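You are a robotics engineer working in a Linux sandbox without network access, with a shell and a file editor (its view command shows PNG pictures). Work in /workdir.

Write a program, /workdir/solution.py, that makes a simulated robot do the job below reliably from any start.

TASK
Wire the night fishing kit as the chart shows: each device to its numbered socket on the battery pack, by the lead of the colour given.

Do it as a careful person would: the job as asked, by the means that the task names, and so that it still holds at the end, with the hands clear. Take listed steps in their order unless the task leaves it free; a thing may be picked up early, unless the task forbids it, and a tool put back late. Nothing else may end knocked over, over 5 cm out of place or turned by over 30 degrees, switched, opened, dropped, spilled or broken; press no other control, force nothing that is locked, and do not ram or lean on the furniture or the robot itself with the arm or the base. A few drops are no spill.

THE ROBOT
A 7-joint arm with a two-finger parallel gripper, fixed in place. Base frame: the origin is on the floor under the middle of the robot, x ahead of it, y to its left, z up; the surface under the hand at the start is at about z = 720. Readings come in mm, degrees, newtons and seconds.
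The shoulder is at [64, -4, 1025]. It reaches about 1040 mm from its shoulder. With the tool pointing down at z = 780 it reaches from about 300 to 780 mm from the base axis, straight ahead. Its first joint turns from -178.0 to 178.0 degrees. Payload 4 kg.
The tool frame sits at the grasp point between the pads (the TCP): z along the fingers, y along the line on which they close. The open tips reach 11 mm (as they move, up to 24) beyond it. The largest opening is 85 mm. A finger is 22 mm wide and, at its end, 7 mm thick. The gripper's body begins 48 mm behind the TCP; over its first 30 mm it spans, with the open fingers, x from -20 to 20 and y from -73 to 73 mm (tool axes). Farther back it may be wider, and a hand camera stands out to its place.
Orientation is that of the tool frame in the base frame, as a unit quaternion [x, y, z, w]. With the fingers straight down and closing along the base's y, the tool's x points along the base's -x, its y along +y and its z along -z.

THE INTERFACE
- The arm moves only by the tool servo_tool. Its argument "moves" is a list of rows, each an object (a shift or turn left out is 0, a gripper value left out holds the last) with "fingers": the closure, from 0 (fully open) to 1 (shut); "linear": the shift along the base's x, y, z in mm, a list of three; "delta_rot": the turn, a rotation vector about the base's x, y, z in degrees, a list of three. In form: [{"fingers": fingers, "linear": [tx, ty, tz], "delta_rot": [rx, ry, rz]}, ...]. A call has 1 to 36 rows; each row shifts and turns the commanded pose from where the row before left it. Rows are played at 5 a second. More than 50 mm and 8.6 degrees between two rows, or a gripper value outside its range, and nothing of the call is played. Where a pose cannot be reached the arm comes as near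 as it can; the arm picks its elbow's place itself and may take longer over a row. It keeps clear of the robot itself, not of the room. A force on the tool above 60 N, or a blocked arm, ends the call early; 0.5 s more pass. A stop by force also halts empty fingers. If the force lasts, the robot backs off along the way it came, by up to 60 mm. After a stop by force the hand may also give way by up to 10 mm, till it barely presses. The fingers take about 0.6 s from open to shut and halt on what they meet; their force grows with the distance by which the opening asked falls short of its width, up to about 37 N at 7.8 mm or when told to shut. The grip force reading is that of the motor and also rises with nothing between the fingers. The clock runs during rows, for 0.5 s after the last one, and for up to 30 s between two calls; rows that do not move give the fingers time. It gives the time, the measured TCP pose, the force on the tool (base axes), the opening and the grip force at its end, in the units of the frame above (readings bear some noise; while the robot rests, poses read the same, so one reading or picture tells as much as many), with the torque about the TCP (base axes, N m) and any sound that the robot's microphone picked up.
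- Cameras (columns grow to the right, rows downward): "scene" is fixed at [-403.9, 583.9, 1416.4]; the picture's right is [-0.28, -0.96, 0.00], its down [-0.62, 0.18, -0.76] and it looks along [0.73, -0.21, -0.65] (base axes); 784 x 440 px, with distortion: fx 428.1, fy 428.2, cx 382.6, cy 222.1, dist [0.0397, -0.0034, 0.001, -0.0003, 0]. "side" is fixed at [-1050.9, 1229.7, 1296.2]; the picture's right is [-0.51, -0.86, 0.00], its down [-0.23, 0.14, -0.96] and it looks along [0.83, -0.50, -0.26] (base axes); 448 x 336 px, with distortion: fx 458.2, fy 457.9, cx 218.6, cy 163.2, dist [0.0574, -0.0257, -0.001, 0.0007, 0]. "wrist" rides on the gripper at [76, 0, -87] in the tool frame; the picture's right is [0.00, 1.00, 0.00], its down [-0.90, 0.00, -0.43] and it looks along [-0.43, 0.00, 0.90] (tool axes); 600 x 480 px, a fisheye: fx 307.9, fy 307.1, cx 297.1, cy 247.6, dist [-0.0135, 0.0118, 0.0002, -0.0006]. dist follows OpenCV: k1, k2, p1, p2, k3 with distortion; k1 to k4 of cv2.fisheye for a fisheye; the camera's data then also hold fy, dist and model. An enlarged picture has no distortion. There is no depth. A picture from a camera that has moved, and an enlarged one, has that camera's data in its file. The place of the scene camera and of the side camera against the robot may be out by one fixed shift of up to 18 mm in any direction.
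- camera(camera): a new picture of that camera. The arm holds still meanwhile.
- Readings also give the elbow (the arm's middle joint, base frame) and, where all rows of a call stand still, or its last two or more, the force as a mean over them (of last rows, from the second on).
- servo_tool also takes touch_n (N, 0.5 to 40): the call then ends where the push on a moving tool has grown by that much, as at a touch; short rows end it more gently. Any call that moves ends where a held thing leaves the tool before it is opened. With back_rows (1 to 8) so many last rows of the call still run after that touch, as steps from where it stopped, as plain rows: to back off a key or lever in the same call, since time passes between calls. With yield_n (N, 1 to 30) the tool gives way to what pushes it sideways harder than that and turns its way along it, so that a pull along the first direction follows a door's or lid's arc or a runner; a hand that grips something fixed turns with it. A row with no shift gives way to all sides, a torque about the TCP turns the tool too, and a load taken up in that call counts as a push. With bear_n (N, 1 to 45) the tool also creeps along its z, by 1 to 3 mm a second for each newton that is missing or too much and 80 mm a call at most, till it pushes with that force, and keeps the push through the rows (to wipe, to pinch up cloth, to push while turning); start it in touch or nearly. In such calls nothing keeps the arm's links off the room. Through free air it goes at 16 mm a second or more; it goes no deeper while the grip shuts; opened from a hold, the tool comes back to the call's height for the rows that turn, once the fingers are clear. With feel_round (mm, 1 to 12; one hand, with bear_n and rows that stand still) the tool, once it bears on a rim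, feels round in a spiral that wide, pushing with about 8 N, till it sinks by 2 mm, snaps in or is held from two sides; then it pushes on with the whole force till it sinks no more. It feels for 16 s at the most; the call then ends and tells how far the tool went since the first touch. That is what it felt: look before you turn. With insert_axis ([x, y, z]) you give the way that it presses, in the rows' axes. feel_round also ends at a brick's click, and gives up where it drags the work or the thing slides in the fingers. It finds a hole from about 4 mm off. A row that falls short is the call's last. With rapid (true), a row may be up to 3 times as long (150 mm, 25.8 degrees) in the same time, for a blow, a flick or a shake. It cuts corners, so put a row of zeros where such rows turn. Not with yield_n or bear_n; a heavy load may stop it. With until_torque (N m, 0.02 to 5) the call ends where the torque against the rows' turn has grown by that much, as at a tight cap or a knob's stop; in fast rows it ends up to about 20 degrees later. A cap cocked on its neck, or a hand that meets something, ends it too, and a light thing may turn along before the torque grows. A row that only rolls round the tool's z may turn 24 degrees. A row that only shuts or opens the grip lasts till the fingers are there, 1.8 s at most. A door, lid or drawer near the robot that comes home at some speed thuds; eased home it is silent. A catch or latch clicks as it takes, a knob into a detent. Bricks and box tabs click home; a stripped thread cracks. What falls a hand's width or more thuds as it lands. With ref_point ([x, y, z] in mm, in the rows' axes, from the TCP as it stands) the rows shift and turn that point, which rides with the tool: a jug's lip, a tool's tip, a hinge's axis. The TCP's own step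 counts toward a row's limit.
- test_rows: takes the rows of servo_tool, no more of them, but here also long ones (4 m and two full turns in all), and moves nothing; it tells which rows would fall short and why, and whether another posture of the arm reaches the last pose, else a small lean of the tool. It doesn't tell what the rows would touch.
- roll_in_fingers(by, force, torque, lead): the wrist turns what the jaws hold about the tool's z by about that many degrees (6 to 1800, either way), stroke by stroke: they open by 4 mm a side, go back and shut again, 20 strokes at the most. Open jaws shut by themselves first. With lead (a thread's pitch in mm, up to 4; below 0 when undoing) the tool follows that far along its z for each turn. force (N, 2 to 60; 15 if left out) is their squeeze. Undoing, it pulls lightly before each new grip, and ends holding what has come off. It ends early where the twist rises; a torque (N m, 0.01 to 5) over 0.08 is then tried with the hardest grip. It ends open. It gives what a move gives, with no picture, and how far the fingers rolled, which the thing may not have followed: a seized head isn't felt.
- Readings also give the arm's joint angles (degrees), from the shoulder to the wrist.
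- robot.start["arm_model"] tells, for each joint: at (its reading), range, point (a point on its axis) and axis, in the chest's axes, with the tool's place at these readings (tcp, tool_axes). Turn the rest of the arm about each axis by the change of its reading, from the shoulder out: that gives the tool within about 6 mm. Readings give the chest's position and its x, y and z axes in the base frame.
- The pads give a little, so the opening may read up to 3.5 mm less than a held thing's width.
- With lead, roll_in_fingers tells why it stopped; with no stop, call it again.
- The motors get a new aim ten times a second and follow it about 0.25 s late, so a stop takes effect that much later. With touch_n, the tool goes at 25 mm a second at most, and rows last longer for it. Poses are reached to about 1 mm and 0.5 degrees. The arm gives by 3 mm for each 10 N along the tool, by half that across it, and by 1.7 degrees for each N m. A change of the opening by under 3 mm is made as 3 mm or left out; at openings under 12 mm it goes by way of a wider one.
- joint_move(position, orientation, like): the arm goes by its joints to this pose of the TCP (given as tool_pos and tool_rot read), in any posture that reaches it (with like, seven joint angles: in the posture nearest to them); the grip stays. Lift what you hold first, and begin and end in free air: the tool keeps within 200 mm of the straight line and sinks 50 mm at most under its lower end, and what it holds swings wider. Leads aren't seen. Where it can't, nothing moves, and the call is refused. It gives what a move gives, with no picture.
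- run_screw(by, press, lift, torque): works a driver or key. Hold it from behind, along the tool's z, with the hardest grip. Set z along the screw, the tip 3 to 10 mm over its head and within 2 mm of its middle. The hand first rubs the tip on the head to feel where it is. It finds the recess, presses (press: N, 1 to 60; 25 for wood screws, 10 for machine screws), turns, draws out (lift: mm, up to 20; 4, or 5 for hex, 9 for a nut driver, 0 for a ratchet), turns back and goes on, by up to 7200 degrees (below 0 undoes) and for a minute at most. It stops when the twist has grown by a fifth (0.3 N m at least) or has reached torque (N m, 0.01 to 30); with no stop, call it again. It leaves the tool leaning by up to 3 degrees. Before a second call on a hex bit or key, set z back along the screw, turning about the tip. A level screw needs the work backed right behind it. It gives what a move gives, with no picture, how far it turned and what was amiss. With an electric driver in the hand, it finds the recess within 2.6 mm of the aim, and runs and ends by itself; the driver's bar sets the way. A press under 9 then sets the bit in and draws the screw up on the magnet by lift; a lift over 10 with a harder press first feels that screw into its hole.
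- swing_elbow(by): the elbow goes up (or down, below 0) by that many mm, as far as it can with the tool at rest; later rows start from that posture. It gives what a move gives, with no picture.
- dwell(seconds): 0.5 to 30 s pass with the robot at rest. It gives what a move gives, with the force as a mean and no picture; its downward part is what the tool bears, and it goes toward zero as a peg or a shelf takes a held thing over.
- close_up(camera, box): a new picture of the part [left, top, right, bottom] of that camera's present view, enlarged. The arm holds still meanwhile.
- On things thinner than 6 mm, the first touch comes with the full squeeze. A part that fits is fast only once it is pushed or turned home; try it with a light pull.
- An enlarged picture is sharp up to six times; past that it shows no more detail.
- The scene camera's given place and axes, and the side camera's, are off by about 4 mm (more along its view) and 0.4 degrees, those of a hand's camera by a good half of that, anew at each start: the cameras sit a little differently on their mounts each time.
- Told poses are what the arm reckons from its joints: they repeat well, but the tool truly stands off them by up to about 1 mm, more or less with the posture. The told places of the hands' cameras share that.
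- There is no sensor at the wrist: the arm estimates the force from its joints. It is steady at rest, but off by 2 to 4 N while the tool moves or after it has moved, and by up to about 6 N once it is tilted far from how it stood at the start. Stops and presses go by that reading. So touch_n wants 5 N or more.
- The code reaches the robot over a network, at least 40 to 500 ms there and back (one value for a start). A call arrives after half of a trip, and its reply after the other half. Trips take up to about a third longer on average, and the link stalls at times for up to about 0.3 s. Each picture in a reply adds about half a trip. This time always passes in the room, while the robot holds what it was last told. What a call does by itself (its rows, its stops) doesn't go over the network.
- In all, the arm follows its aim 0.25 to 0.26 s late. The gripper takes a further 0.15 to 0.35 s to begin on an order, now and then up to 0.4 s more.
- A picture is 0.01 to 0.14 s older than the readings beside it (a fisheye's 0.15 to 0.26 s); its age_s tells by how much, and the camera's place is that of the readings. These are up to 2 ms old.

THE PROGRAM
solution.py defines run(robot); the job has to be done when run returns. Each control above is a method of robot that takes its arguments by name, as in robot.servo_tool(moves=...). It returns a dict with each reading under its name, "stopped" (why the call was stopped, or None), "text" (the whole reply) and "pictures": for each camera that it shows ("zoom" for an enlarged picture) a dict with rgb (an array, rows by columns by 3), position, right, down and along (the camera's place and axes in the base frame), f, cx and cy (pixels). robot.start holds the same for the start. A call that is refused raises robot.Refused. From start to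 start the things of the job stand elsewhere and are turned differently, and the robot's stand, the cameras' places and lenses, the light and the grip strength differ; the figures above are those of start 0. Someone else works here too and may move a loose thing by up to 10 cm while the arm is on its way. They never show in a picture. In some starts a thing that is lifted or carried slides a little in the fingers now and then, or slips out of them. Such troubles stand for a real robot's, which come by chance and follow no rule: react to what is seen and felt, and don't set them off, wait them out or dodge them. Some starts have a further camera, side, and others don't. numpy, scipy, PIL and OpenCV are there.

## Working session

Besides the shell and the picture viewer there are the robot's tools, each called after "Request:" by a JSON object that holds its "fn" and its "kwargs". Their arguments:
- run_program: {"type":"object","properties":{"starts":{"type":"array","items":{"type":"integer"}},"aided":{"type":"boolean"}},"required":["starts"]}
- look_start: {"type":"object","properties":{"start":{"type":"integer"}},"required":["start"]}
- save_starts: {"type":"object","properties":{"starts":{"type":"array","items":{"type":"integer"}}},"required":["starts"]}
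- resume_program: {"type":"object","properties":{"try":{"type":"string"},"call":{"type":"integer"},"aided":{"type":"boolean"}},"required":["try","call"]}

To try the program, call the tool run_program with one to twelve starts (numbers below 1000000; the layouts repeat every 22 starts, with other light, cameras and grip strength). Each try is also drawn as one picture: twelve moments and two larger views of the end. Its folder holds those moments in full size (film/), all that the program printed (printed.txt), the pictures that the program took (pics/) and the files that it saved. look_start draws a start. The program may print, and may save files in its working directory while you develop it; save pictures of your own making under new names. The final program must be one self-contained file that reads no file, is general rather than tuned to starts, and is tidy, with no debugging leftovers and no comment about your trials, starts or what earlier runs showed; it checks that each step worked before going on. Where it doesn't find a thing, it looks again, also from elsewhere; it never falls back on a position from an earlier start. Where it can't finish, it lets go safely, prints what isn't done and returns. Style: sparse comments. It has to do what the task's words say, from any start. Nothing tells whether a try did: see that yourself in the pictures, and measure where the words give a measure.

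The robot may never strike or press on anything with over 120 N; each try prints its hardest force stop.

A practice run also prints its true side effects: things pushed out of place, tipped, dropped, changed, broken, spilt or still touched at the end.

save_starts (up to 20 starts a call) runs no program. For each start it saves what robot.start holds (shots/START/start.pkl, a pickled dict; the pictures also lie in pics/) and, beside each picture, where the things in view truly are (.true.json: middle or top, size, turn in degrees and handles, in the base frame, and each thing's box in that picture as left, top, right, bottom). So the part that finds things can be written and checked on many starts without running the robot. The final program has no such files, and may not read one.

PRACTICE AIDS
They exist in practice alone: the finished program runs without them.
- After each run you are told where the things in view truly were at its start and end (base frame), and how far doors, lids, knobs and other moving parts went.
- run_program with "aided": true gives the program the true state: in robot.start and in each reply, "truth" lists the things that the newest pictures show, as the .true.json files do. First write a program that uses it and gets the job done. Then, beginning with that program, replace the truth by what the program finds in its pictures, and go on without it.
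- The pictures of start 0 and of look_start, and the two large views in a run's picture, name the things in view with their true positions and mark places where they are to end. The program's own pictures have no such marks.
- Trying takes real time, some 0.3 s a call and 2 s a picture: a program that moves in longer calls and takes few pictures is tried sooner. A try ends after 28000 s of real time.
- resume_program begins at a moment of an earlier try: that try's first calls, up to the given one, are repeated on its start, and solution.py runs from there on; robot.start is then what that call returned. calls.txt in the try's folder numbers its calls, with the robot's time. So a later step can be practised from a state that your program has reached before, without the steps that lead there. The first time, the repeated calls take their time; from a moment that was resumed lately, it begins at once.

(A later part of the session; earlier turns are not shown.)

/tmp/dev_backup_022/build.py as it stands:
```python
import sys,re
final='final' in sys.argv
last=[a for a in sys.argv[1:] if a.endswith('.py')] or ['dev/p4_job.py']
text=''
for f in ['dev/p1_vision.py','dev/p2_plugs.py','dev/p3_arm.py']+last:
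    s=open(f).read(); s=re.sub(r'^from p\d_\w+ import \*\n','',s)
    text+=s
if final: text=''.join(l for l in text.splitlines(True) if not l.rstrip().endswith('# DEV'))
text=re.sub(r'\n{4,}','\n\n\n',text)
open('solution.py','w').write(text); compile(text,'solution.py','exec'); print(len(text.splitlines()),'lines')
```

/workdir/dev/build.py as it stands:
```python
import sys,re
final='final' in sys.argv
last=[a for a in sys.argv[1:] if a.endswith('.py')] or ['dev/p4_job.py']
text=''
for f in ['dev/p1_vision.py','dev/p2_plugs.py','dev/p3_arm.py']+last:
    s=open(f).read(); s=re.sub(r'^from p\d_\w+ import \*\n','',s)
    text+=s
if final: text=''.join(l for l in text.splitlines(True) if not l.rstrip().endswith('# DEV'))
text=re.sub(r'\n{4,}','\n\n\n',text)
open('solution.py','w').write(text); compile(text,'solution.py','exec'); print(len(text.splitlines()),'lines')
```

```bash
cd /workdir && python3 dev/build.py final && wc -l solution.py && grep -n "DEV" solution.py; awk 'length>120' solution.py | wc -l; sed -n 1,480p solution.py
```

```text
1422 lines
1422 solution.py
0
"""Wire the night fishing kit as its chart shows.

Lengths are in mm and angles in degrees. The board's frame has u along the row of
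sockets (to the right, seen from the front), n into the sockets and z up.
"""
import itertools
from dataclasses import dataclass
from functools import cached_property

import cv2
import numpy as np
from scipy.spatial.transform import Rotation

UP = np.array([0.0, 0.0, 1.0])
BENCH = 720.0
BENCH_TINT = np.array([-0.67, 0.05, 4.8])
COLOURS = ("red", "green", "blue", "white")
PRIMARIES = {"red": (0, 0.2, 0.8), "green": (1, 0.0, 0.5), "blue": (2, 0.46, 0.68)}

BOARD_LENGTH = 690.0
BOARD_LIP = 12.0
BOARD_TOP = BENCH + 12.0
CHART_LEAN = 27.0

HALF_BODY = 14.0
HALF_WIDTH = 6.5
ROUNDING = 2.0
BARREL = 10.0
RELIEF = 10.0
RELIEF_RADII = (4.7, 2.9)
CABLE_RADIUS = 2.25
CABLE = 360.0
LYING = BENCH + HALF_WIDTH
PACE = 2.0

FULL_OPENING = 85.0
WRIST_MIDDLE = 20.0
ELBOW_RANGE = (142.0, 16.0)
LEAST_LEAN = 6.0
FINGERTIP = 24.0
UNFLIPPED = [15, -30, 120, 70, 20, 90]
HALF_FLIPPED = [15, -30, 120, -110, -25, -70]
FLIPPED = [30, -35, 90, -160, -70, -35]
PAD_HALF = 11.0
PAD_EDGES = (((11.0, 43.9, -20.0), (11.0, 43.9, 5.0)),
             ((7.0, 42.6, 10.0), (-7.0, 42.6, 10.0)),
             ((-11.0, 42.6, 5.0), (-11.0, 42.6, -15.0)))

ABOVE_KIT = BENCH + 235.0
CARRYING = BENCH + 80.0
HOVER = 60.0
TOW_LINE = -210.0
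HANGING = 150.0
BOW = 155.0
PRESS = 27.0
LEANS = ((0, 10, 0), (0, 22, 30), (0, 0, 100), (0, -15, 110), (180, 10, 120), (180, -10, 130))
MOST_PULLS = 3
MOST_MOVES = 50


class Trouble(Exception):
    """A step did not work out."""


class HemmedIn(Trouble):
    """There is no room for the fingers."""


def unit(v):
    v = np.asarray(v, float)
    return v / (np.linalg.norm(v, axis=-1, keepdims=True) + 1e-12)


def heading(yaw):
    return np.array([np.cos(np.radians(yaw)), np.sin(np.radians(yaw)), 0.0])


def yaw_of(v):
    return np.degrees(np.arctan2(v[1], v[0]))


def wrap(angle):
    return (angle + 180.0) % 360.0 - 180.0


def grid(origin, across, down, xs, ys):
    x, y = np.meshgrid(xs, ys)
    return origin + x[..., None] * across + y[..., None] * down


def ramp(x, low, high):
    return np.clip((x - low) / (high - low), 0.0, 1.0)


def peaks(score, least, apart, most=20):
    score, found = score.copy(), []
    while len(found) < most:
        row, col = np.unravel_index(score.argmax(), score.shape)
        if score[row, col] < least:
            break
        found.append((row, col))
        cv2.circle(score, (int(col), int(row)), int(apart), -1.0, -1)
    return found


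def vertex(before, at, after):
    return np.clip(0.5 * (before - after) / np.minimum(before - 2 * at + after, -1e-9), -0.5, 0.5)


@dataclass
class Board:
    origin: np.ndarray
    yaw: float

    @cached_property
    def n(self):
        return heading(self.yaw)

    @cached_property
    def u(self):
        return heading(self.yaw - 90.0)

    def world(self, u, n, z):
        return self.origin + u * self.u + n * self.n + z * UP

    def local(self, points):
        return (np.asarray(points) - self.origin) @ np.array([self.u, self.n, UP]).T


class View:
    """A picture together with its camera."""

    def __init__(self, picture):
        self.rgb = np.asarray(picture["rgb"], np.float32)
        self.position = np.asarray(picture["position"], float)
        self.axes = np.array([picture["right"], picture["down"], picture["along"]], float)
        self.focal = np.array([picture["f"], picture.get("fy", picture["f"])])
        self.centre = np.array([picture["cx"], picture["cy"]])
        self.dist = picture.get("dist")
        self.fisheye = self.dist is not None and picture.get("model") == "fisheye"
        self.maps = {}

    def project(self, points):
        x, y, z = np.moveaxis((np.asarray(points) - self.position) @ self.axes.T, -1, 0)
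        k = self.dist
        if self.fisheye:
            r = np.hypot(x, y) + 1e-9
            t = np.arctan2(r, z)
            scale = t * np.polyval([k[3], k[2], k[1], k[0], 1.0], t * t) / r
            x, y = x * scale, y * scale
        else:
            x, y = x / np.maximum(z, 1.0), y / np.maximum(z, 1.0)
            if k is not None:
                rr = np.minimum(x * x + y * y, 4.0)
                scale = np.polyval([k[4], k[1], k[0], 1.0], rr)
                x, y = (x * scale + 2 * k[2] * x * y + k[3] * (rr + 2 * x * x),
                        y * scale + 2 * k[3] * x * y + k[2] * (rr + 2 * y * y))
        return np.clip(np.stack([x, y], -1) * self.focal + self.centre, -9999, 9999)

    def pixels_per_mm(self, point):
        ends = self.project([point, point + unit(np.cross(point - self.position, self.axes[1]))])
        return np.linalg.norm(ends[1] - ends[0])

    def inside(self, pixels):
        return np.all((pixels > 1) & (pixels < np.array(self.rgb.shape[1::-1]) - 2), -1)

    def pick(self, image, pixels):
        return cv2.remap(image, pixels.astype(np.float32), None, cv2.INTER_LINEAR)

    def sample(self, image, points):
        return self.pick(image, self.project(points))

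    @cached_property
    def grey(self):
        return self.rgb.mean(-1)

    @cached_property
    def tint(self):
        """Warmth, greenness and brightness in logs, and the same for the blue bench."""
        red, green, blue = np.moveaxis(np.log(self.rgb + 8.0), -1, 0)
        tint = np.stack([red - blue, green - (red + blue) / 2, (red + green + blue) / 3], -1)
        few = tint[::3, ::3].reshape(-1, 3)
        bluish = few[(few[:, 0] < -0.45) & (few[:, 0] > -1.05) & (abs(few[:, 1]) < 0.2) & (few[:, 2] > 4.0)]
        if len(bluish) < 0.05 * len(few):
            return tint, BENCH_TINT
        return tint, np.median(bluish[bluish[:, 2] >= np.percentile(bluish[:, 2], 40)], 0)

    def map(self, kind):
        """How much each pixel looks like a lead's colour, the bench or wood, from 0 to 1."""
        if kind not in self.maps:
            tint, bench = self.tint
            warm, green, bright = np.moveaxis(tint - bench, -1, 0)
            if kind in PRIMARIES:
                channel, low, high = PRIMARIES[kind]
                others = np.delete(self.rgb, channel, -1).max(-1)
                m = ramp(np.log((self.rgb[..., channel] + 8) / (others + 8)), low, high)
            elif kind == "white":
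                m = (ramp(abs(tint[..., 0] + 0.08), 0.36, 0.18) * ramp(abs(tint[..., 1]), 0.15, 0.08)
                     * ramp(tint[..., 2] - min(bench[2], BENCH_TINT[2]), -0.15, 0.2))
            elif kind == "wood":
                m = (ramp(warm, 0.7, 0.85) * ramp(warm, 1.9, 1.6)
                     * ramp(bright, -0.6, -0.3) * ramp(green, -0.12, -0.04))
            else:
                m = ramp(abs(warm), 0.4, 0.25) * ramp(abs(green), 0.2, 0.1) * ramp(bright, -1.2, -0.8)
            self.maps[kind] = m.astype(np.float32)
        return self.maps[kind]


def find_board(views, yaws, step):
    """A score and the board, found by its long wooden edge that has bench in front of it."""
    reach = np.arange(-700.0, 700.0, step)
    depth = np.arange(300.0, 950.0, step)
    best = (0.0, None)
    for yaw in yaws:
        points = grid(UP * (BENCH + 8), heading(yaw - 90), heading(yaw), reach, depth)
        edge = 0.0
        for view in views:
            pixels = view.project(points)
            bench = cv2.blur(view.pick(view.map("bench"), pixels), (1, int(24 / step)))
            wood = cv2.blur(view.pick(view.map("wood"), pixels), (1, int(12 / step)))
            edge = np.maximum(edge, np.roll(bench, int(22 / step), 0) * wood)
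        score = cv2.blur(edge, (int(BOARD_LENGTH / step), 1), borderType=cv2.BORDER_CONSTANT)
        row, col = np.unravel_index(score.argmax(), score.shape)
        if score[row, col] > best[0]:
            best = (score[row, col], Board(points[row, col] * [1, 1, 0] + heading(yaw) * (BOARD_LIP - 4), yaw))
    return best


def find_rings(view, centre, board, half_width, half_height, least, step=0.3):
    """The sockets' printed rings, as points on the upright plane through centre."""
    span = np.arange(-9.0, 9.01, step)
    radius = np.hypot(*np.meshgrid(span, span))
    pattern = (np.exp(-((radius - 3.65) / 0.7) ** 2) + np.exp(-((radius - 8.5) / 0.8) ** 2)
               + 0.2 * (radius > 3.3))
    disc = (radius <= 9.0).astype(np.float32)
    pattern = (pattern - pattern[disc > 0].mean()) * disc
    pattern = (pattern / np.linalg.norm(pattern)).astype(np.float32)
    points = grid(centre, board.u, UP, np.arange(-half_width, half_width, step),
                  np.arange(-half_height, half_height, step))
    pixels = view.project(points)
    face = view.pick(view.grey, pixels)
    total, squares = cv2.filter2D(face, -1, disc), cv2.filter2D(face * face, -1, disc)
    spread = np.sqrt(np.maximum(squares - total * total / disc.sum(), 0) + 16 * disc.sum())
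    score = cv2.filter2D(face, -1, pattern) / spread
    whole = cv2.erode(view.inside(pixels).astype(np.uint8), disc.astype(np.uint8),
                      borderType=cv2.BORDER_CONSTANT, borderValue=0)
    rings = []
    for row, col in peaks(score * whole, least, 15 / step):
        right, up = vertex(*score[row, col - 1:col + 2]), vertex(*score[row - 1:row + 2, col])
        rings.append(points[row, col] + step * (right * board.u + up * UP))
    return rings


def locate_sockets(views, board):
    """Triangulates the rings, which lie in one upright plane. Gives its frame and the sockets."""
    middle = board.world(0, 0, BENCH + 50)
    groups = []
    for view in views:
        for ring in find_rings(view, middle, board, 400, 30, 0.5):
            near = [g for g in groups if np.linalg.norm(g[0][0] - ring) < 18]
            if near:
                near[0].append((ring, view))
            else:
                groups.append([(ring, view)])
    crossings = []
    for group in (g for g in groups if len(g) > 1):
        rays = [unit(ring - view.position) for ring, view in group]
        across = [np.eye(3) - np.outer(ray, ray) for ray in rays]
        crossings.append(np.linalg.solve(sum(across), sum(a @ g[1].position for a, g in zip(across, group))))
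    if len(crossings) < 4:
        return board, []
    u, n, z = board.local(crossings).T
    slope, offset = np.polyfit(u, n, 1)
    board = Board(board.world(0, offset, 0), board.yaw + np.degrees(np.arctan(slope)))
    sockets = []
    for group in groups:
        hits = [view.position + (ring - view.position) * board.local(view.position)[1]
                / ((view.position - ring) @ board.n) for ring, view in group]
        sockets.append(np.mean(hits, 0))
    sockets = sorted((s for s in sockets if abs(s[2] - np.median(z)) < 4), key=lambda s: s @ board.u)
    return board, sockets


def lettering(patch):
    """The print in a grey patch, cut out and brought to one size; None if there is none."""
    if patch.size == 0:
        return None
    ink = abs(patch - np.median(patch))
    ink = np.maximum(ink - np.percentile(ink, 10, axis=1, keepdims=True), 0)
    ink /= np.percentile(ink, 97) + 1e-6
    count, _, stats, _ = cv2.connectedComponentsWithStats((ink > 0.5).astype(np.uint8))
    height, width = patch.shape
    boxes = [(x, y, x + w, y + h) for x, y, w, h, _ in stats[1:count]
             if x > 0 and y > 0 and x + w < width and y + h < height and h > 0.2 * height]
    if not boxes:
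        return None
    boxes = np.array(boxes)
    line = boxes[np.argsort(boxes[:, 1])[len(boxes) // 2], 1::2]
    boxes = boxes[abs(boxes[:, 1::2] - line).max(1) < 0.12 * height]
    (left, top, _, _), (_, _, right, bottom) = boxes.min(0), boxes.max(0)
    word = cv2.resize(np.minimum(ink[top:bottom, left:right], 1), (128, 24), interpolation=cv2.INTER_AREA)
    word = cv2.GaussianBlur(word, (0, 0), 1.5)
    return unit((word - word.mean()).ravel())


def read_chart(view, board):
    """The chart's rows, from the top: the number's picture, the lead's colour, the device name's picture."""
    slope = UP * np.cos(np.radians(CHART_LEAN)) + board.n * np.sin(np.radians(CHART_LEAN))
    steps = np.arange(-260.0, 260.0, 0.5)
    sheet = view.sample(view.rgb, grid(board.world(0, 280, BENCH + 140), board.u, -slope, steps, steps))
    grey = sheet.mean(-1)
    bars = {}
    for colour, channel in (("red", 0), ("green", 1), ("blue", 2)):
        strong = sheet[..., channel] > 1.45 * np.delete(sheet, channel, -1).max(-1) + 10
        count, _, stats, centres = cv2.connectedComponentsWithStats(strong.astype(np.uint8))
        flat = [i for i in range(1, count) if 200 < stats[i, 2] < 600 and 8 < stats[i, 4] / stats[i, 2] < 36]
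        if not flat:
            raise Trouble(f"no {colour} line is seen on the chart")
        i = max(flat, key=lambda i: stats[i, 4])
        bars[colour] = (centres[i, 1], stats[i, 0], stats[i, 0] + stats[i, 2])
    heights = sorted(bar[0] for bar in bars.values())
    pitch = np.diff(heights).min()
    _, left, right = np.median(list(bars.values()), 0)

    def cell(y, start, end, half):
        x0, x1 = (int(left + t * (right - left)) for t in (start, end))
        return grey[max(int(y - half * pitch), 0):int(y + half * pitch), max(x0, 0):x1]

    gaps = [(a + b) / 2 for a, b in zip(heights, heights[1:]) if b - a > 1.5 * pitch]
    ends = [heights[0] - pitch, heights[-1] + pitch]
    bars["white"] = (max(gaps or ends, key=lambda y: np.median(cell(y, 0.1, 0.9, 0.1))
                         - np.median(cell(y, -0.25, -0.03, 0.3))),)
    rows = sorted((bar[0] - 0.22 * pitch, colour) for colour, bar in bars.items())
    return [(lettering(cell(y, -0.24, -0.03, 0.52)), colour, lettering(cell(y, 1.02, 1.765, 0.38)))
            for y, colour in rows]


def label_above(socket, views, board, half_width):
    view = min(views, key=lambda v: abs((v.position - socket) @ board.u))
    points = grid(socket, board.u, UP, np.arange(-half_width, half_width, 0.3), np.arange(35.0, 10.5, -0.3))
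    return lettering(view.sample(view.grey, points))


def pair_up(printed, labels):
    """For each of the chart's words, the index of the label that reads the same."""
    if any(word is None for word in printed + labels):
        raise Trouble("a word on the chart or the board could not be made out")
    likeness = np.array(printed) @ np.array(labels).T
    rows = np.arange(len(printed))
    ranked = sorted(itertools.permutations(rows), key=lambda order: -likeness[rows, order].sum())
    if likeness[rows, ranked[0]].sum() - likeness[rows, ranked[1]].sum() < 0.4:
        raise Trouble("the chart's words do not match the labels clearly")
    return ranked[0]


def wiring(chart, sockets, views, board):
    """For each lead's colour, its socket on the battery pack and the one on its device."""
    first = min(range(len(sockets) - 3), key=lambda i: np.linalg.norm(sockets[i + 3] - sockets[i]))
    pack, devices = sockets[first:first + 4], sockets[:first] + sockets[first + 4:]
    numbers = pair_up([row[0] for row in chart], [label_above(s, views, board, 16) for s in pack])
    names = pair_up([row[2] for row in chart], [label_above(s, views, board, 47) for s in devices])
    return {row[1]: [pack[i], devices[j]] for row, i, j in zip(chart, numbers, names)}


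@dataclass
class Plug:
    """The middle of a plug's body; the rotation's x points to its tip and its z is up. Run is its cable's course."""
    colour: str
    centre: np.ndarray
    rotation: Rotation
    quality: float = 0.0
    run: np.ndarray = None

    @property
    def axis(self):
        return self.rotation.as_matrix()[:, 0]

    @property
    def left(self):
        return self.rotation.as_matrix()[:, 1]

    @property
    def yaw(self):
        return yaw_of(self.axis)

    @property
    def pitch(self):
        return np.degrees(np.arcsin(self.axis[2]))

    def points(self, local):
        return self.centre + np.asarray(local, float) @ self.rotation.as_matrix().T

    def local(self, points):
        return (np.asarray(points) - self.centre) @ self.rotation.as_matrix()

    def contains(self, points):
        """Whether these points lie on the plug, seen from above."""
        return np.all(abs(self.local(points)[..., :2] + [3, 0]) < [HALF_BODY + 5, HALF_WIDTH + 0.5], -1)

    def nudged(self, step):
        return Plug(self.colour, self.points(step[:3]), self.rotation * Rotation.from_rotvec(step[3:], degrees=True))


def level_plug(colour, centre, yaw):
    return Plug(colour, np.array(centre, float), Rotation.from_euler("z", yaw, degrees=True))


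def square_to(direction):
    return unit(np.stack([direction[..., 1], -direction[..., 0]], -1))


def outline(plug, view, ends_only=False):
    """The plug's rim in a view: points in its own frame, outward normals, pixels from there to the rim, scale."""
    scale = view.pixels_per_mm(plug.centre)
    corners = np.array(list(itertools.product((-1, 1), repeat=3))) * (
        np.array([HALF_BODY, HALF_WIDTH, HALF_WIDTH]) - ROUNDING)
    pixels = view.project(plug.points(corners)).astype(np.float32)
    ring = cv2.convexHull(pixels, returnPoints=False)[:, 0]
    outward = square_to(pixels[np.roll(ring, -1)] - pixels[ring])
    root, end = view.project(plug.points([[-HALF_BODY, 0, 0], [-HALF_BODY - RELIEF, 0, 0]]))
    back, side = unit(end - root), square_to(end - root)
    body = []
    for i, j, normal, following in zip(ring, np.roll(ring, -1), outward, np.roll(outward, -1, 0)):
        count = int(np.linalg.norm(pixels[j] - pixels[i]) / scale)
        body += [(corners[i] + (k + 0.5) / count * (corners[j] - corners[i]), normal) for k in range(count)]
        count = int(4 * np.linalg.norm(following - normal))
        body += [(corners[j], unit(normal + (k + 0.5) / count * (following - normal))) for k in range(count)]
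    local, normals = (np.array(column) for column in zip(*body))
    spots = (view.project(plug.points(local)) - root) / scale + ROUNDING * normals
    relief = np.interp(spots @ back, [0, np.linalg.norm(end - root) / scale], RELIEF_RADII)
    shown = (abs(spots @ side) > relief + 0.9) | (spots @ back < -3)
    if ends_only:
        shown &= abs(normals @ back) > 0.4
    rim = [(point, normal, ROUNDING) for point, normal in zip(local[shown], normals[shown])]
    for t, sign in itertools.product(np.linspace(0.15, 0.9, 7), (-1, 1)):
        radius = np.interp(t, [0, 1], RELIEF_RADII)
        spot = root + t * (end - root) + sign * side * radius * scale
        if cv2.pointPolygonTest(pixels[ring], tuple(spot), True) < -(ROUNDING + 1) * scale:
            rim.append(([-HALF_BODY - t * RELIEF, 0, 0], sign * side, radius))
    local, normals, radii = (np.array(column) for column in zip(*rim))
    return local, normals, radii * scale, scale


def find_edges(view, image, pixels, normals, scale, reach):
    """How far out along each normal the image falls off, in mm, and how clearly."""
    steps = np.arange(-reach - 1, reach + 1.01, 0.2)
    profile = view.pick(image, pixels[:, None] + scale * steps[:, None] * normals[:, None])
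    mean = cv2.blur(profile, (5, 1))
    fall, steps = mean[:, :-6] - mean[:, 6:], steps[3:-3]
    best = (fall * np.exp(-0.5 * (steps / reach) ** 2))[:, 1:-1].argmax(1) + 1
    before, at, after = (fall[np.arange(len(fall)), best + k] for k in (-1, 0, 1))
    return steps[best] + 0.2 * vertex(before, at, after), ramp(at, 0.15, 0.6) * view.inside(pixels)


def solve(slopes, misses, weights, prior, drift, tolerance):
    """A robust least-squares step; prior is the spread expected about a start that lies drift behind."""
    step = np.zeros(len(prior))
    stiffness = np.diag(1.0 / np.square(prior))
    for bound in np.array([4, 2, 1, 1]) * tolerance:
        trust = weights / (1 + ((misses - slopes @ step) / bound) ** 2) ** 2
        step = np.linalg.solve(slopes.T @ (trust[:, None] * slopes) + stiffness,
                               slopes.T @ (trust * misses) - stiffness @ drift)
    return step


def fit_plug(plug, views, spread, reaches=(5, 3, 2, 1.5, 1), ends=None):
    """Draws the plug's outline onto its colour's edges; spread is in mm and degrees, in its own axes.

    With ends, a function that makes one score of two, only the plug's two ends count.
    """
    drift = np.zeros(6)
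    for reach in reaches:
        slopes, misses, weights = [], [], []
        for view in views:
            local, normals, radii, scale = outline(plug, view, bool(ends))
            pixels = view.project(plug.points(local))
            miss, weight = find_edges(view, view.map(plug.colour), pixels + normals * radii[:, None],
                                      normals, scale, reach)
            moved = [view.project(plug.nudged(step).points(local)) - pixels for step in np.eye(6)]
            slopes.append(np.einsum("kpi,pi->pk", moved, normals) / scale)
```

```bash
cd /workdir && sed -n 480,950p solution.py
```

```text
            slopes.append(np.einsum("kpi,pi->pk", moved, normals) / scale)
            misses.append(miss)
            weights.append(weight)
        step = solve(np.vstack(slopes), np.hstack(misses), np.hstack(weights), spread, drift, 0.4 * reach)
        plug, drift = plug.nudged(step), drift + step
    plug.quality = min(match(plug, view, ends) for view in views)
    return plug


def match(plug, view, ends):
    """The share of the outline that has the plug's colour inside and none outside."""
    local, normals, radii, scale = outline(plug, view, bool(ends))
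    rim = view.project(plug.points(local)) + normals * radii[:, None]
    margin = max(0.9 * scale, 1.4) * normals
    inner, outer = view.pick(view.map(plug.colour), np.array([rim - margin, rim + margin]))
    agrees, front = ramp(inner - outer, 0.2, 0.6), local[:, 0] > 0
    return float(ends([agrees[front].mean(), agrees[~front].mean()]) if ends else agrees.mean())


class Plan:
    """The bench from above in the board's frame, 1 mm a pixel, each spot from the view most over it."""

    def __init__(self, views, board, us, ns):
        self.board, self.corner = board, np.array([us[0], ns[0]])
        self.eyes = [view.position for view in views]
        self.points = grid(board.world(0, 0, LYING), board.u, board.n, np.arange(*us), np.arange(*ns))
        pixels = [view.project(self.points) for view in views]
        away = [np.linalg.norm(self.points - v.position, axis=-1) + 1e4 * ~v.inside(p) for v, p in zip(views, pixels)]
        nearest = np.argmin(away, 0)
        self.maps = {kind: np.choose(nearest, [v.pick(v.map(kind), p) for v, p in zip(views, pixels)])
                     for kind in COLOURS + ("bench",)}
        # The bench's seams glint as thin white lines.
        self.maps["white"] = cv2.morphologyEx(self.maps["white"], cv2.MORPH_OPEN, np.ones((3, 3)))
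        bare = cv2.morphologyEx((self.maps["bench"] > 0.5).astype(np.uint8), cv2.MORPH_OPEN, np.ones((5, 5)))
        self.bench = cv2.morphologyEx(bare, cv2.MORPH_CLOSE, cv2.getStructuringElement(cv2.MORPH_ELLIPSE, (39, 39)))

    def at(self, image, points):
        pixels = (self.board.local(points)[..., :2] - self.corner).astype(np.float32)
        values = cv2.remap(image, pixels.reshape(-1, pixels.shape[-2], 2), None, cv2.INTER_LINEAR)
        return values.reshape(pixels.shape[:-1])

    def foreign(self, colour):
        return np.max([self.maps[c] for c in COLOURS if c != colour], 0)

    def follow(self, plug):
        """The run of a plug's cable from its tail, as far as it can be made out."""
        own = cv2.GaussianBlur(self.maps[plug.colour], (0, 0), 1.0)
        cover = cv2.dilate(self.foreign(plug.colour), np.ones((7, 7)))
        reach, turns = np.arange(2.0, 24.0), np.arange(-36, 37, 3)
        weights = np.exp(-reach / 9) / np.exp(-reach / 9).sum()
        tail = plug.points([-HALF_BODY - RELIEF + 2, 0, 0])
        eye = min(self.eyes, key=lambda eye: np.linalg.norm(eye - tail))
        run, yaw = [eye + (tail - eye) * (LYING - eye[2]) / (tail[2] - eye[2])], plug.yaw + 180
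        while len(run) * PACE < CABLE - 30:
            rays = run[-1] + np.array([np.outer(reach, heading(yaw + turn)) for turn in turns])
            score = self.at(own, rays) @ weights - 0.002 * abs(turns)
            if score.max() > 0.12:
                yaw += turns[score.argmax()]
            elif self.at(cover, run[-1][None]) < 0.3:
                break
            run.append(run[-1] + PACE * heading(yaw))
        return np.array(run)

    def covered(self, plug, other):
        """Whether the other lead lies over the nearer part of a plug's cable."""
        return self.at(self.maps[other] - self.maps[plug.colour], plug.run[:int(200 / PACE)]).max() > 0.2


def find_plugs(plan, views, colour):
    """The plugs of one colour that lie on the bench, the clearest first."""
    x, y = np.meshgrid(*[np.arange(-22.0, 23.0)] * 2)
    angles, scores = np.arange(0, 180, 15), []
    for angle in np.radians(angles):
        along, across = abs(x * np.cos(angle) + y * np.sin(angle)), abs(y * np.cos(angle) - x * np.sin(angle))
        body = (along < 13) & (across > 2.4) & (across < 5.6)
        beside = (along < 16) & (across > 10.5) & (across < 13.5)
        pattern = (body / body.sum() - beside / beside.sum()).astype(np.float32)
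        scores.append(cv2.filter2D(plan.maps[colour], -1, pattern))
    fits = []
    for row, col in peaks(np.max(scores, 0) * plan.bench, 0.5, 14, most=6):
        centre = plan.points[row, col]
        yaw = plan.board.yaw - 90 + angles[np.argmax([score[row, col] for score in scores])]
        view = min(views, key=lambda v: np.linalg.norm(v.position - centre))
        ways = [fit_plug(level_plug(colour, centre, yaw + turn), [view], [6, 6, 0.3, 1, 1, 20]) for turn in (0, 180)]
        fits.append(max(ways, key=lambda way: way.quality + tail_cue(way, view)))
    plugs = []
    for plug in sorted(fits, key=lambda fit: -fit.quality):
        u, n, _ = plan.board.local(plug.centre)
        on_board = abs(u) < BOARD_LENGTH / 2 and n > -BOARD_LIP
        known = any(np.all(abs(other.local(plug.centre)[:2]) < [26, 10]) for other in plugs)
        if plug.quality > 0.5 and not on_board and not known:
            plug.run = plan.follow(plug)
            plugs.append(plug)
    return [plug for plug in plugs if len(plug.run) * PACE > 24]


def tail_cue(plug, view):
    """From -1 to 1: how much more of its colour lies behind the plug than ahead of it."""
    line = grid(plug.centre, plug.left, plug.axis, np.arange(-3, 4), np.arange(-36, 37))
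    colour = view.sample(view.map(plug.colour), line).max(1)
    return colour[:18].mean() - colour[-18:].mean()


def camera_shift(view, position, rotation):
    """How far the hand's camera sits off its told place, in tool axes, from the outline of the open rubber pads."""
    points, normals = [], []
    for (start, end), sign in itertools.product(PAD_EDGES, (-1, 1)):
        a, b = position + rotation.apply(np.array([start, end]) * [1, sign, 1])
        for t in np.linspace(0, 1, 12):
            points.append(a + t * (b - a))
            normals.append(-sign * square_to(view.project(b) - view.project(a)))
    points, normals = np.array(points), np.array(normals)
    scale = view.pixels_per_mm(points.mean(0))
    rubber = ramp(view.grey / np.exp(view.tint[1][2]), 0.65, 0.2).astype(np.float32)
    shift = np.zeros(3)
    for reach in (8, 6, 4, 2, 1, 1):
        pixels = view.project(points - rotation.apply(shift))
        miss, weight = find_edges(view, rubber, pixels, normals, scale, reach)
        moved = [view.project(points - rotation.apply(shift + step)) - pixels for step in np.eye(3)]
        slopes = np.einsum("kpi,pi->pk", moved, normals) / scale
        shift += solve(slopes, miss, weight, [5, 5, 5], shift, 0.4 * reach)
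    return shift, np.mean(weight * (abs(miss) < 0.6))


def tool_frame(yaw, tilt):
    """Fingers down and leaning towards yaw by tilt, with the camera behind them."""
    ahead, t = heading(yaw), np.radians(tilt)
    z = ahead * np.sin(t) - UP * np.cos(t)
    x = -ahead * np.cos(t) - UP * np.sin(t)
    return Rotation.from_matrix(np.column_stack([x, np.cross(z, x), z]))


def still(count):
    return [{"linear": [0.0, 0.0, 0.0]}] * count


class Arm:
    def __init__(self, robot):
        self.robot = robot
        self.facing, self.snaps = 0.0, 0
        self.note(robot.start)
        self.lens, self.lens_turn = View(robot.start["pictures"]["wrist"]), self.rotation
        self.mount = self.local(self.lens.position)
        model = robot.start["arm_model"]
        shoulder, elbow, wrist = np.array(model["point"])[[1, 3, 5]]
        upper, fore = np.linalg.norm(elbow - shoulder), np.linalg.norm(wrist - elbow)
        self.upright = upper * np.sin(np.radians(LEAST_LEAN)), upper * np.cos(np.radians(LEAST_LEAN)), fore
        self.span = np.sqrt(upper ** 2 + fore ** 2 + 2 * upper * fore * np.cos(np.radians(ELBOW_RANGE)))
        self.shoulder = robot.start["chest position"] + shoulder @ np.array(robot.start["chest axes"])
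        self.hand = np.linalg.norm(wrist - model["tcp"])

    def note(self, reply):
        self.position = np.array(reply["tool_pos"], float)
        self.rotation = Rotation.from_quat(reply["tool_rot"])
        self.width, self.force = reply["width"], np.array(reply["ft_force"], float)
        self.flipped = reply["joint angles"][5] < 0
        self.snaps += any("heard" in line and "snap" in line for line in reply.get("text", "").splitlines())
        return reply

    def local(self, points):
        return self.rotation.inv().apply(points - self.position)

    def world(self, points):
        return self.position + self.rotation.apply(points)

    def unwound(self, yaw):
        """That yaw, counted within the one turn that the wrist can make."""
        return self.facing + WRIST_MIDDLE + wrap(yaw - self.facing - WRIST_MIDDLE)

    @property
    def yaw(self):
        return self.unwound(yaw_of(self.rotation.apply([0, 1, 0])) - 90)

    @property
    def tilt(self):
        z = self.rotation.apply([0, 0, 1])
        return np.degrees(np.arctan2(z @ heading(self.yaw), -z[2]))

    def in_reach(self, position, frame):
        """The nearest place at that height where the arm can hold the tool so, its upper arm leaning forwards."""
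        wrist = position - frame.apply([0, 0, self.hand]) - self.shoulder
        level = wrist * [1, 1, 0]
        nearest, farthest = np.sqrt(np.maximum(self.span ** 2 - wrist[2] ** 2, 0))
        out, up, fore = self.upright
        nearest = max(nearest, out + np.sqrt(max(fore ** 2 - (wrist[2] - up) ** 2, 0)))
        return position + unit(level) * np.clip(np.linalg.norm(level), nearest, farthest) - level

    def rows(self, position, yaw, tilt, step):
        start_yaw, start_tilt, yaw = self.yaw, self.tilt, self.unwound(yaw)
        count = int(max(np.linalg.norm(position - self.position) / step,
                        np.hypot(yaw - start_yaw, tilt - start_tilt) / 6.0)) + 1
        rows, place, frame = [], self.position, self.rotation
        for t in np.arange(1, count + 1) / count:
            next_frame = tool_frame(start_yaw + t * (yaw - start_yaw), start_tilt + t * (tilt - start_tilt))
            shift = self.in_reach(self.position + t * (position - self.position), next_frame) - place
            shift *= min(1.0, 48.0 / (np.linalg.norm(shift) + 1e-9))
            turn = (next_frame * frame.inv()).as_rotvec(degrees=True)
            rows.append({"linear": shift.tolist(), "delta_rot": turn.tolist()})
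            place, frame = place + shift, next_frame
        return rows

    def move(self, position, yaw=None, tilt=None, step=35.0, touch=None, within=8.0):
        """Goes in a straight line, as far as the reach allows. Tells whether it got there unhindered."""
        yaw, tilt = self.yaw if yaw is None else yaw, self.tilt if tilt is None else tilt
        position = self.in_reach(position, tool_frame(yaw, tilt))
        guard = {"touch_n": touch} if touch else {}
        for _ in range(3):
            rows = self.rows(position, yaw, tilt, step) + still(2)
            for first in range(0, len(rows), 36):
                reply = self.note(self.robot.servo_tool(moves=rows[first:first + 36], **guard))
                if reply["stopped"]:
                    return False
            off = np.linalg.norm(position - self.position)
            turned = np.degrees((self.rotation * tool_frame(yaw, tilt).inv()).magnitude())
            if off < within and turned < 0.5 + within / 2:
                return True
        return off < within + 1.5 and turned < 2 + within / 2

    def go(self, position, yaw=None, tilt=None, **how):
        if not self.move(position, yaw, tilt, **how):
            raise Trouble("the hand did not get to its place")

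    def open(self, width):
        if abs(self.width - width) > 1.0 or width == 0:
            self.note(self.robot.servo_tool(moves=[{"fingers": 1.0 - width / FULL_OPENING}] + still(3)))

    def shut(self):
        self.open(0)

    def view(self, picture):
        return View({**picture, "position": self.world(self.mount)})

    def look(self):
        return self.view(self.robot.camera(camera="wrist")["pictures"]["wrist"])

    def zoom(self, points):
        """An enlarged picture from the hand that takes in these points."""
        lens = self.lens
        pixels = lens.project(lens.position + self.lens_turn.apply(self.local(points) - self.mount))
        size = np.array(lens.rgb.shape[1::-1])
        half = np.clip(np.ptp(pixels, axis=0).max() / 2, 50, size.min() / 2)
        middle = np.clip((pixels.min(0) + pixels.max(0)) / 2, half, size - half)
        box = [int(v) for v in np.hstack([middle - half, middle + half])]
        return self.view(self.robot.close_up(camera="wrist", box=box)["pictures"]["zoom"])

    def zoom_at(self, point, radius):
        return self.zoom(point + radius * np.vstack([np.eye(3), -np.eye(3)]))


@dataclass
class Grip:
    """A way to take hold; direct if it serves for plugging in, overhung if another lead hangs over the plug."""
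    position: np.ndarray
    yaw: float
    tilt: float
    width: float
    cost: float
    direct: bool = False
    overhung: bool = False


def hand_points(width):
    """Points round the fingers, the gripper's body and the camera, in tool axes."""
    slices = [(24, -11, 11, width / 2 + 7), (5, -11, 11, width / 2 + 14), (-20, -14, 14, width / 2 + 30),
              (-40, -20, 20, 56), (-64, -20, 20, 66), (-70, -25, 100, 45), (-130, -45, 100, 45)]
    return np.array([(x, y, z) for z, back, front, half in slices
                     for x in (back, front) for y in np.linspace(-half, half, 7)])


def grip_position(point, floor, frame):
    """Where the TCP stands with that point between the pads and the fingertips just down to floor."""
    x, _, z = frame.as_matrix().T
    lowest = FINGERTIP * z[2] - PAD_HALF * abs(x[2])
    return point + z * (floor - lowest - point[2]) / z[2]


def footprint(centre, yaw, along, across):
    """Points on both sides of a line through centre, 1 mm apart."""
    across = np.arange(*across)
    return grid(centre, heading(yaw), heading(yaw + 90), np.arange(*along), np.hstack([-across, across]))


def seat(colour, socket, board):
    return level_plug(colour, socket - HALF_BODY * board.n, board.yaw)


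class Job:
    def __init__(self, robot):
        self.robot, self.arm = robot, Arm(robot)
        self.mishaps = (Trouble, robot.Refused, ValueError, cv2.error)
        self.board, self.plan, self.held = None, None, None
        self.sockets, self.seated, self.loose = {}, {}, []
        self.setbacks, self.failures, self.pulls = (dict.fromkeys(COLOURS, 0) for _ in range(3))

    def find_kit(self):
        arm, yaws = self.arm, np.arange(-100, 101, 1.5)
        score, board = find_board([View(self.robot.start["pictures"]["scene"])], yaws, 4.0)
        views = []
        for bearing in (20, 70, -30):
            if score > 0.3:
                break
            self.swing(heading(bearing) * 420 + UP * (BENCH + 320), bearing)
            views.append(arm.look())
            score, board = find_board(views, yaws, 4.0)
        if score <= 0.3:
            raise Trouble("the board with the kit was not found")
        self.board, arm.facing = board, board.yaw
        self.swing(board.world(0, -170, BENCH + 280), board.yaw)
        self.calibrate()
        score, board = find_board(self.overview(), board.yaw + np.arange(-4, 4.1, 0.5), 2.0)
        if score > 0.3:
            self.board = board

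    def jump(self, position, yaw, tilt, posture):
        try:
            self.arm.note(self.robot.joint_move(position=position.tolist(), like=[yaw_of(position) - 12] + posture,
                                                orientation=tool_frame(yaw, tilt).as_quat().tolist()))
            return True
        except self.robot.Refused:
            return False

    def swing(self, position, yaw):
        """Takes the posture with the wrist flipped, in which the hand can turn both ways."""
        for radius, aside in itertools.product((560, 620), (0, -25, 25)):
            if self.jump(position, yaw, 0, FLIPPED):
                return
            halfway = heading(yaw + aside) * radius + UP * (BENCH + 330)
            if not self.jump(halfway, yaw + aside, 50, HALF_FLIPPED):
                self.jump(halfway, yaw + aside, 50, UNFLIPPED)
                self.jump(halfway, yaw + aside, 50, HALF_FLIPPED)
        if not self.jump(position, yaw, 0, FLIPPED):
            self.arm.go(position, yaw, 0)

    def calibrate(self):
        arm = self.arm
        arm.open(FULL_OPENING)
        for u in (0, 120, -120):
            arm.go(self.board.world(u, -210, BENCH + 130), self.board.yaw, 0)
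            view = arm.zoom(arm.world([[0, 58, 0], [0, -58, 0]]))
            shift, quality = camera_shift(view, arm.position, arm.rotation)
            if quality > 0.6:
                arm.mount = arm.mount + shift
                return
        raise Trouble("the fingers were not made out in the hand's picture")

    def rise(self):
        if self.arm.position[2] < ABOVE_KIT - 15:
            self.arm.go(np.array([*self.arm.position[:2], ABOVE_KIT]))

    def side(self):
        return 1 if self.board.local(self.arm.position)[0] > 0 else -1

    def overview(self, offset=0.0):
        arm, board = self.arm, self.board
        self.rise()
        arm.open(FULL_OPENING)
        if not arm.flipped:
            self.swing(board.world(0, -170, BENCH + 280), board.yaw)
        views = []
        for u in self.side() * np.array([230, 0, -230]) + offset:
            place = board.world(u, -85, ABOVE_KIT)
            if not arm.move(place, board.yaw, -8, step=45):
                self.swing(board.world(0, -170, BENCH + 280), board.yaw)
                arm.go(place, board.yaw, -8)
            views.append(arm.look())
        return views

    def read_wiring(self):
        arm = self.arm
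        for offset, height in ((0, 0), (30, 15), (-30, -10)):
            try:
                views = []
                for u in self.side() * np.array([240, 120, 0, -120, -240]) + offset:
                    arm.go(self.board.world(u, -60, BENCH + 148 + height), self.board.yaw, 25)
                    views.append(arm.zoom(np.array([self.board.world(u + du, 0, BENCH + 60) for du in (-125, 125)])))
                board, sockets = locate_sockets(views, self.board)
                if len(sockets) != 8:
                    raise Trouble(f"{len(sockets)} sockets were found instead of 8")
                self.board = board = Board(np.mean([sockets[0], sockets[-1]], 0) * [1, 1, 0], board.yaw)
                arm.go(board.world(offset, -60, BENCH + 325 + 2 * height), board.yaw, 48)
                chart = read_chart(arm.zoom(np.array([board.world(u, 280, BENCH + 170) for u in (-260, 260)])), board)
                self.sockets = wiring(chart, sockets, views, board)
                return
            except self.mishaps as trouble:
                last = trouble
        raise last

    def survey(self, offset):
        """Notes which sockets have their plugs and where the other plugs lie."""
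        views = self.overview(offset)
        self.plan = Plan(views, self.board, (-620, 560), (-400, 0))
        self.loose = []
        for colour, sockets in self.sockets.items():
            seated = [self.in_socket(colour, socket, views) for socket in sockets]
            lying = find_plugs(self.plan, views, colour)
            if len(lying) < seated.count(False):
                seated = [known or self.close_gap(colour, s) is not None for known, s in zip(seated, sockets)]
                self.rise()
            self.seated[colour] = seated
            self.loose += lying[:seated.count(False)]

    def in_socket(self, colour, socket, views):
        view = min(views, key=lambda v: abs((v.position - socket) @ self.board.u))
        return self.gap(colour, socket, view) is not None

    def close_gap(self, colour, socket):
        arm, board = self.arm, self.board
        arm.go(board.world(board.local(socket)[0], -45, BENCH + 150), board.yaw, 15)
        return self.gap(colour, socket, arm.zoom_at(socket - HALF_BODY * board.n, 35))

    def gap(self, colour, socket, view):
        """How far the plug in that socket stands out, or None if none is seen there."""
        home = seat(colour, socket, self.board)
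        plug = max((fit_plug(home.nudged([-out, 0, 0, 0, 0, 0]), [view], [4, 2, 0.2, 2, 0.5, 3], reaches=(4, 2, 1.5, 1))
                    for out in (0, 6)), key=lambda fit: fit.quality)
        along, aside, _ = home.local(plug.centre)
        return -along if plug.quality > 0.4 and abs(aside) < 5 and -BARREL - 1 < along < 5 else None

    def open_sockets(self):
        return [(colour, socket) for colour, sockets in self.sockets.items()
                for socket, seated in zip(sockets, self.seated.get(colour, [False, False])) if not seated]

    def anchors(self, colour):
        return [s for s, seated in zip(self.sockets[colour], self.seated[colour]) if seated]

    def hand_fits(self, position, yaw, tilt, width):
        """Whether the arm reaches that pose with the hand clear of the kit and of the plugs in it."""
        frame = tool_frame(yaw, tilt)
        if abs(self.arm.unwound(yaw) - self.arm.facing - WRIST_MIDDLE) > 165:
            return False
        if any(np.linalg.norm(self.arm.in_reach(p, frame) - p) > 0.1 for p in (position, position + HOVER * UP)):
            return False
        u, n, z = self.board.local(position + frame.apply(hand_points(width))).T
        hit = (abs(u) < BOARD_LENGTH / 2 + 15) & (n > np.where(z < BOARD_TOP + 4, -BOARD_LIP - 5, -5))
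        for socket in (s for colour in self.sockets for s in self.anchors(colour)):
            hit |= (abs(u - self.board.local(socket)[0]) < 17) & (n > -45) & (z < socket[2] + 12)
        return not np.any(hit & (z < ABOVE_KIT - 35))

    def patient(self, colour):
        return self.pulls[colour] < MOST_PULLS

    def hanging(self, plan, colour):
        """Where the other leads hang from their sockets; a bow counts whole until pulling has proved no use."""
        found = np.zeros_like(plan.bench, np.float32)
        for other in (c for c in COLOURS if c != colour):
            anchors = self.anchors(other)
            reach = CABLE if len(anchors) == 2 and self.patient(colour) else HANGING
            for socket in anchors:
                near = np.linalg.norm(plan.points - socket, axis=-1) < reach
                found = np.maximum(found, plan.maps[other] * near)
        return found

    def behind_bow(self, ends, points):
        """Whether these points lie between the board and the bow of a lead that joins the two sockets."""
        (first, _, _), (second, _, _) = self.board.local(ends)
        u, n, _ = np.moveaxis(self.board.local(points), -1, 0)
        stub = 2 * HALF_BODY + RELIEF
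        across = (2 * u - first - second) / (abs(first - second) + 30)
        return np.hypot(across, np.minimum(n + stub, 0) / (BOW - stub)) < 1

    def bows(self):
        return {colour: sockets for colour, sockets in self.sockets.items() if all(self.seated[colour])}

    def fenced_in(self, points):
        fenced = np.zeros(np.shape(points)[:-1], bool)
        for ends in self.bows().values():
            fenced |= self.behind_bow(ends, points)
        return fenced

    def plan_grip(self, plug, plan):
        """The best grip on a lying plug, or None where something is in the fingers' way."""
```

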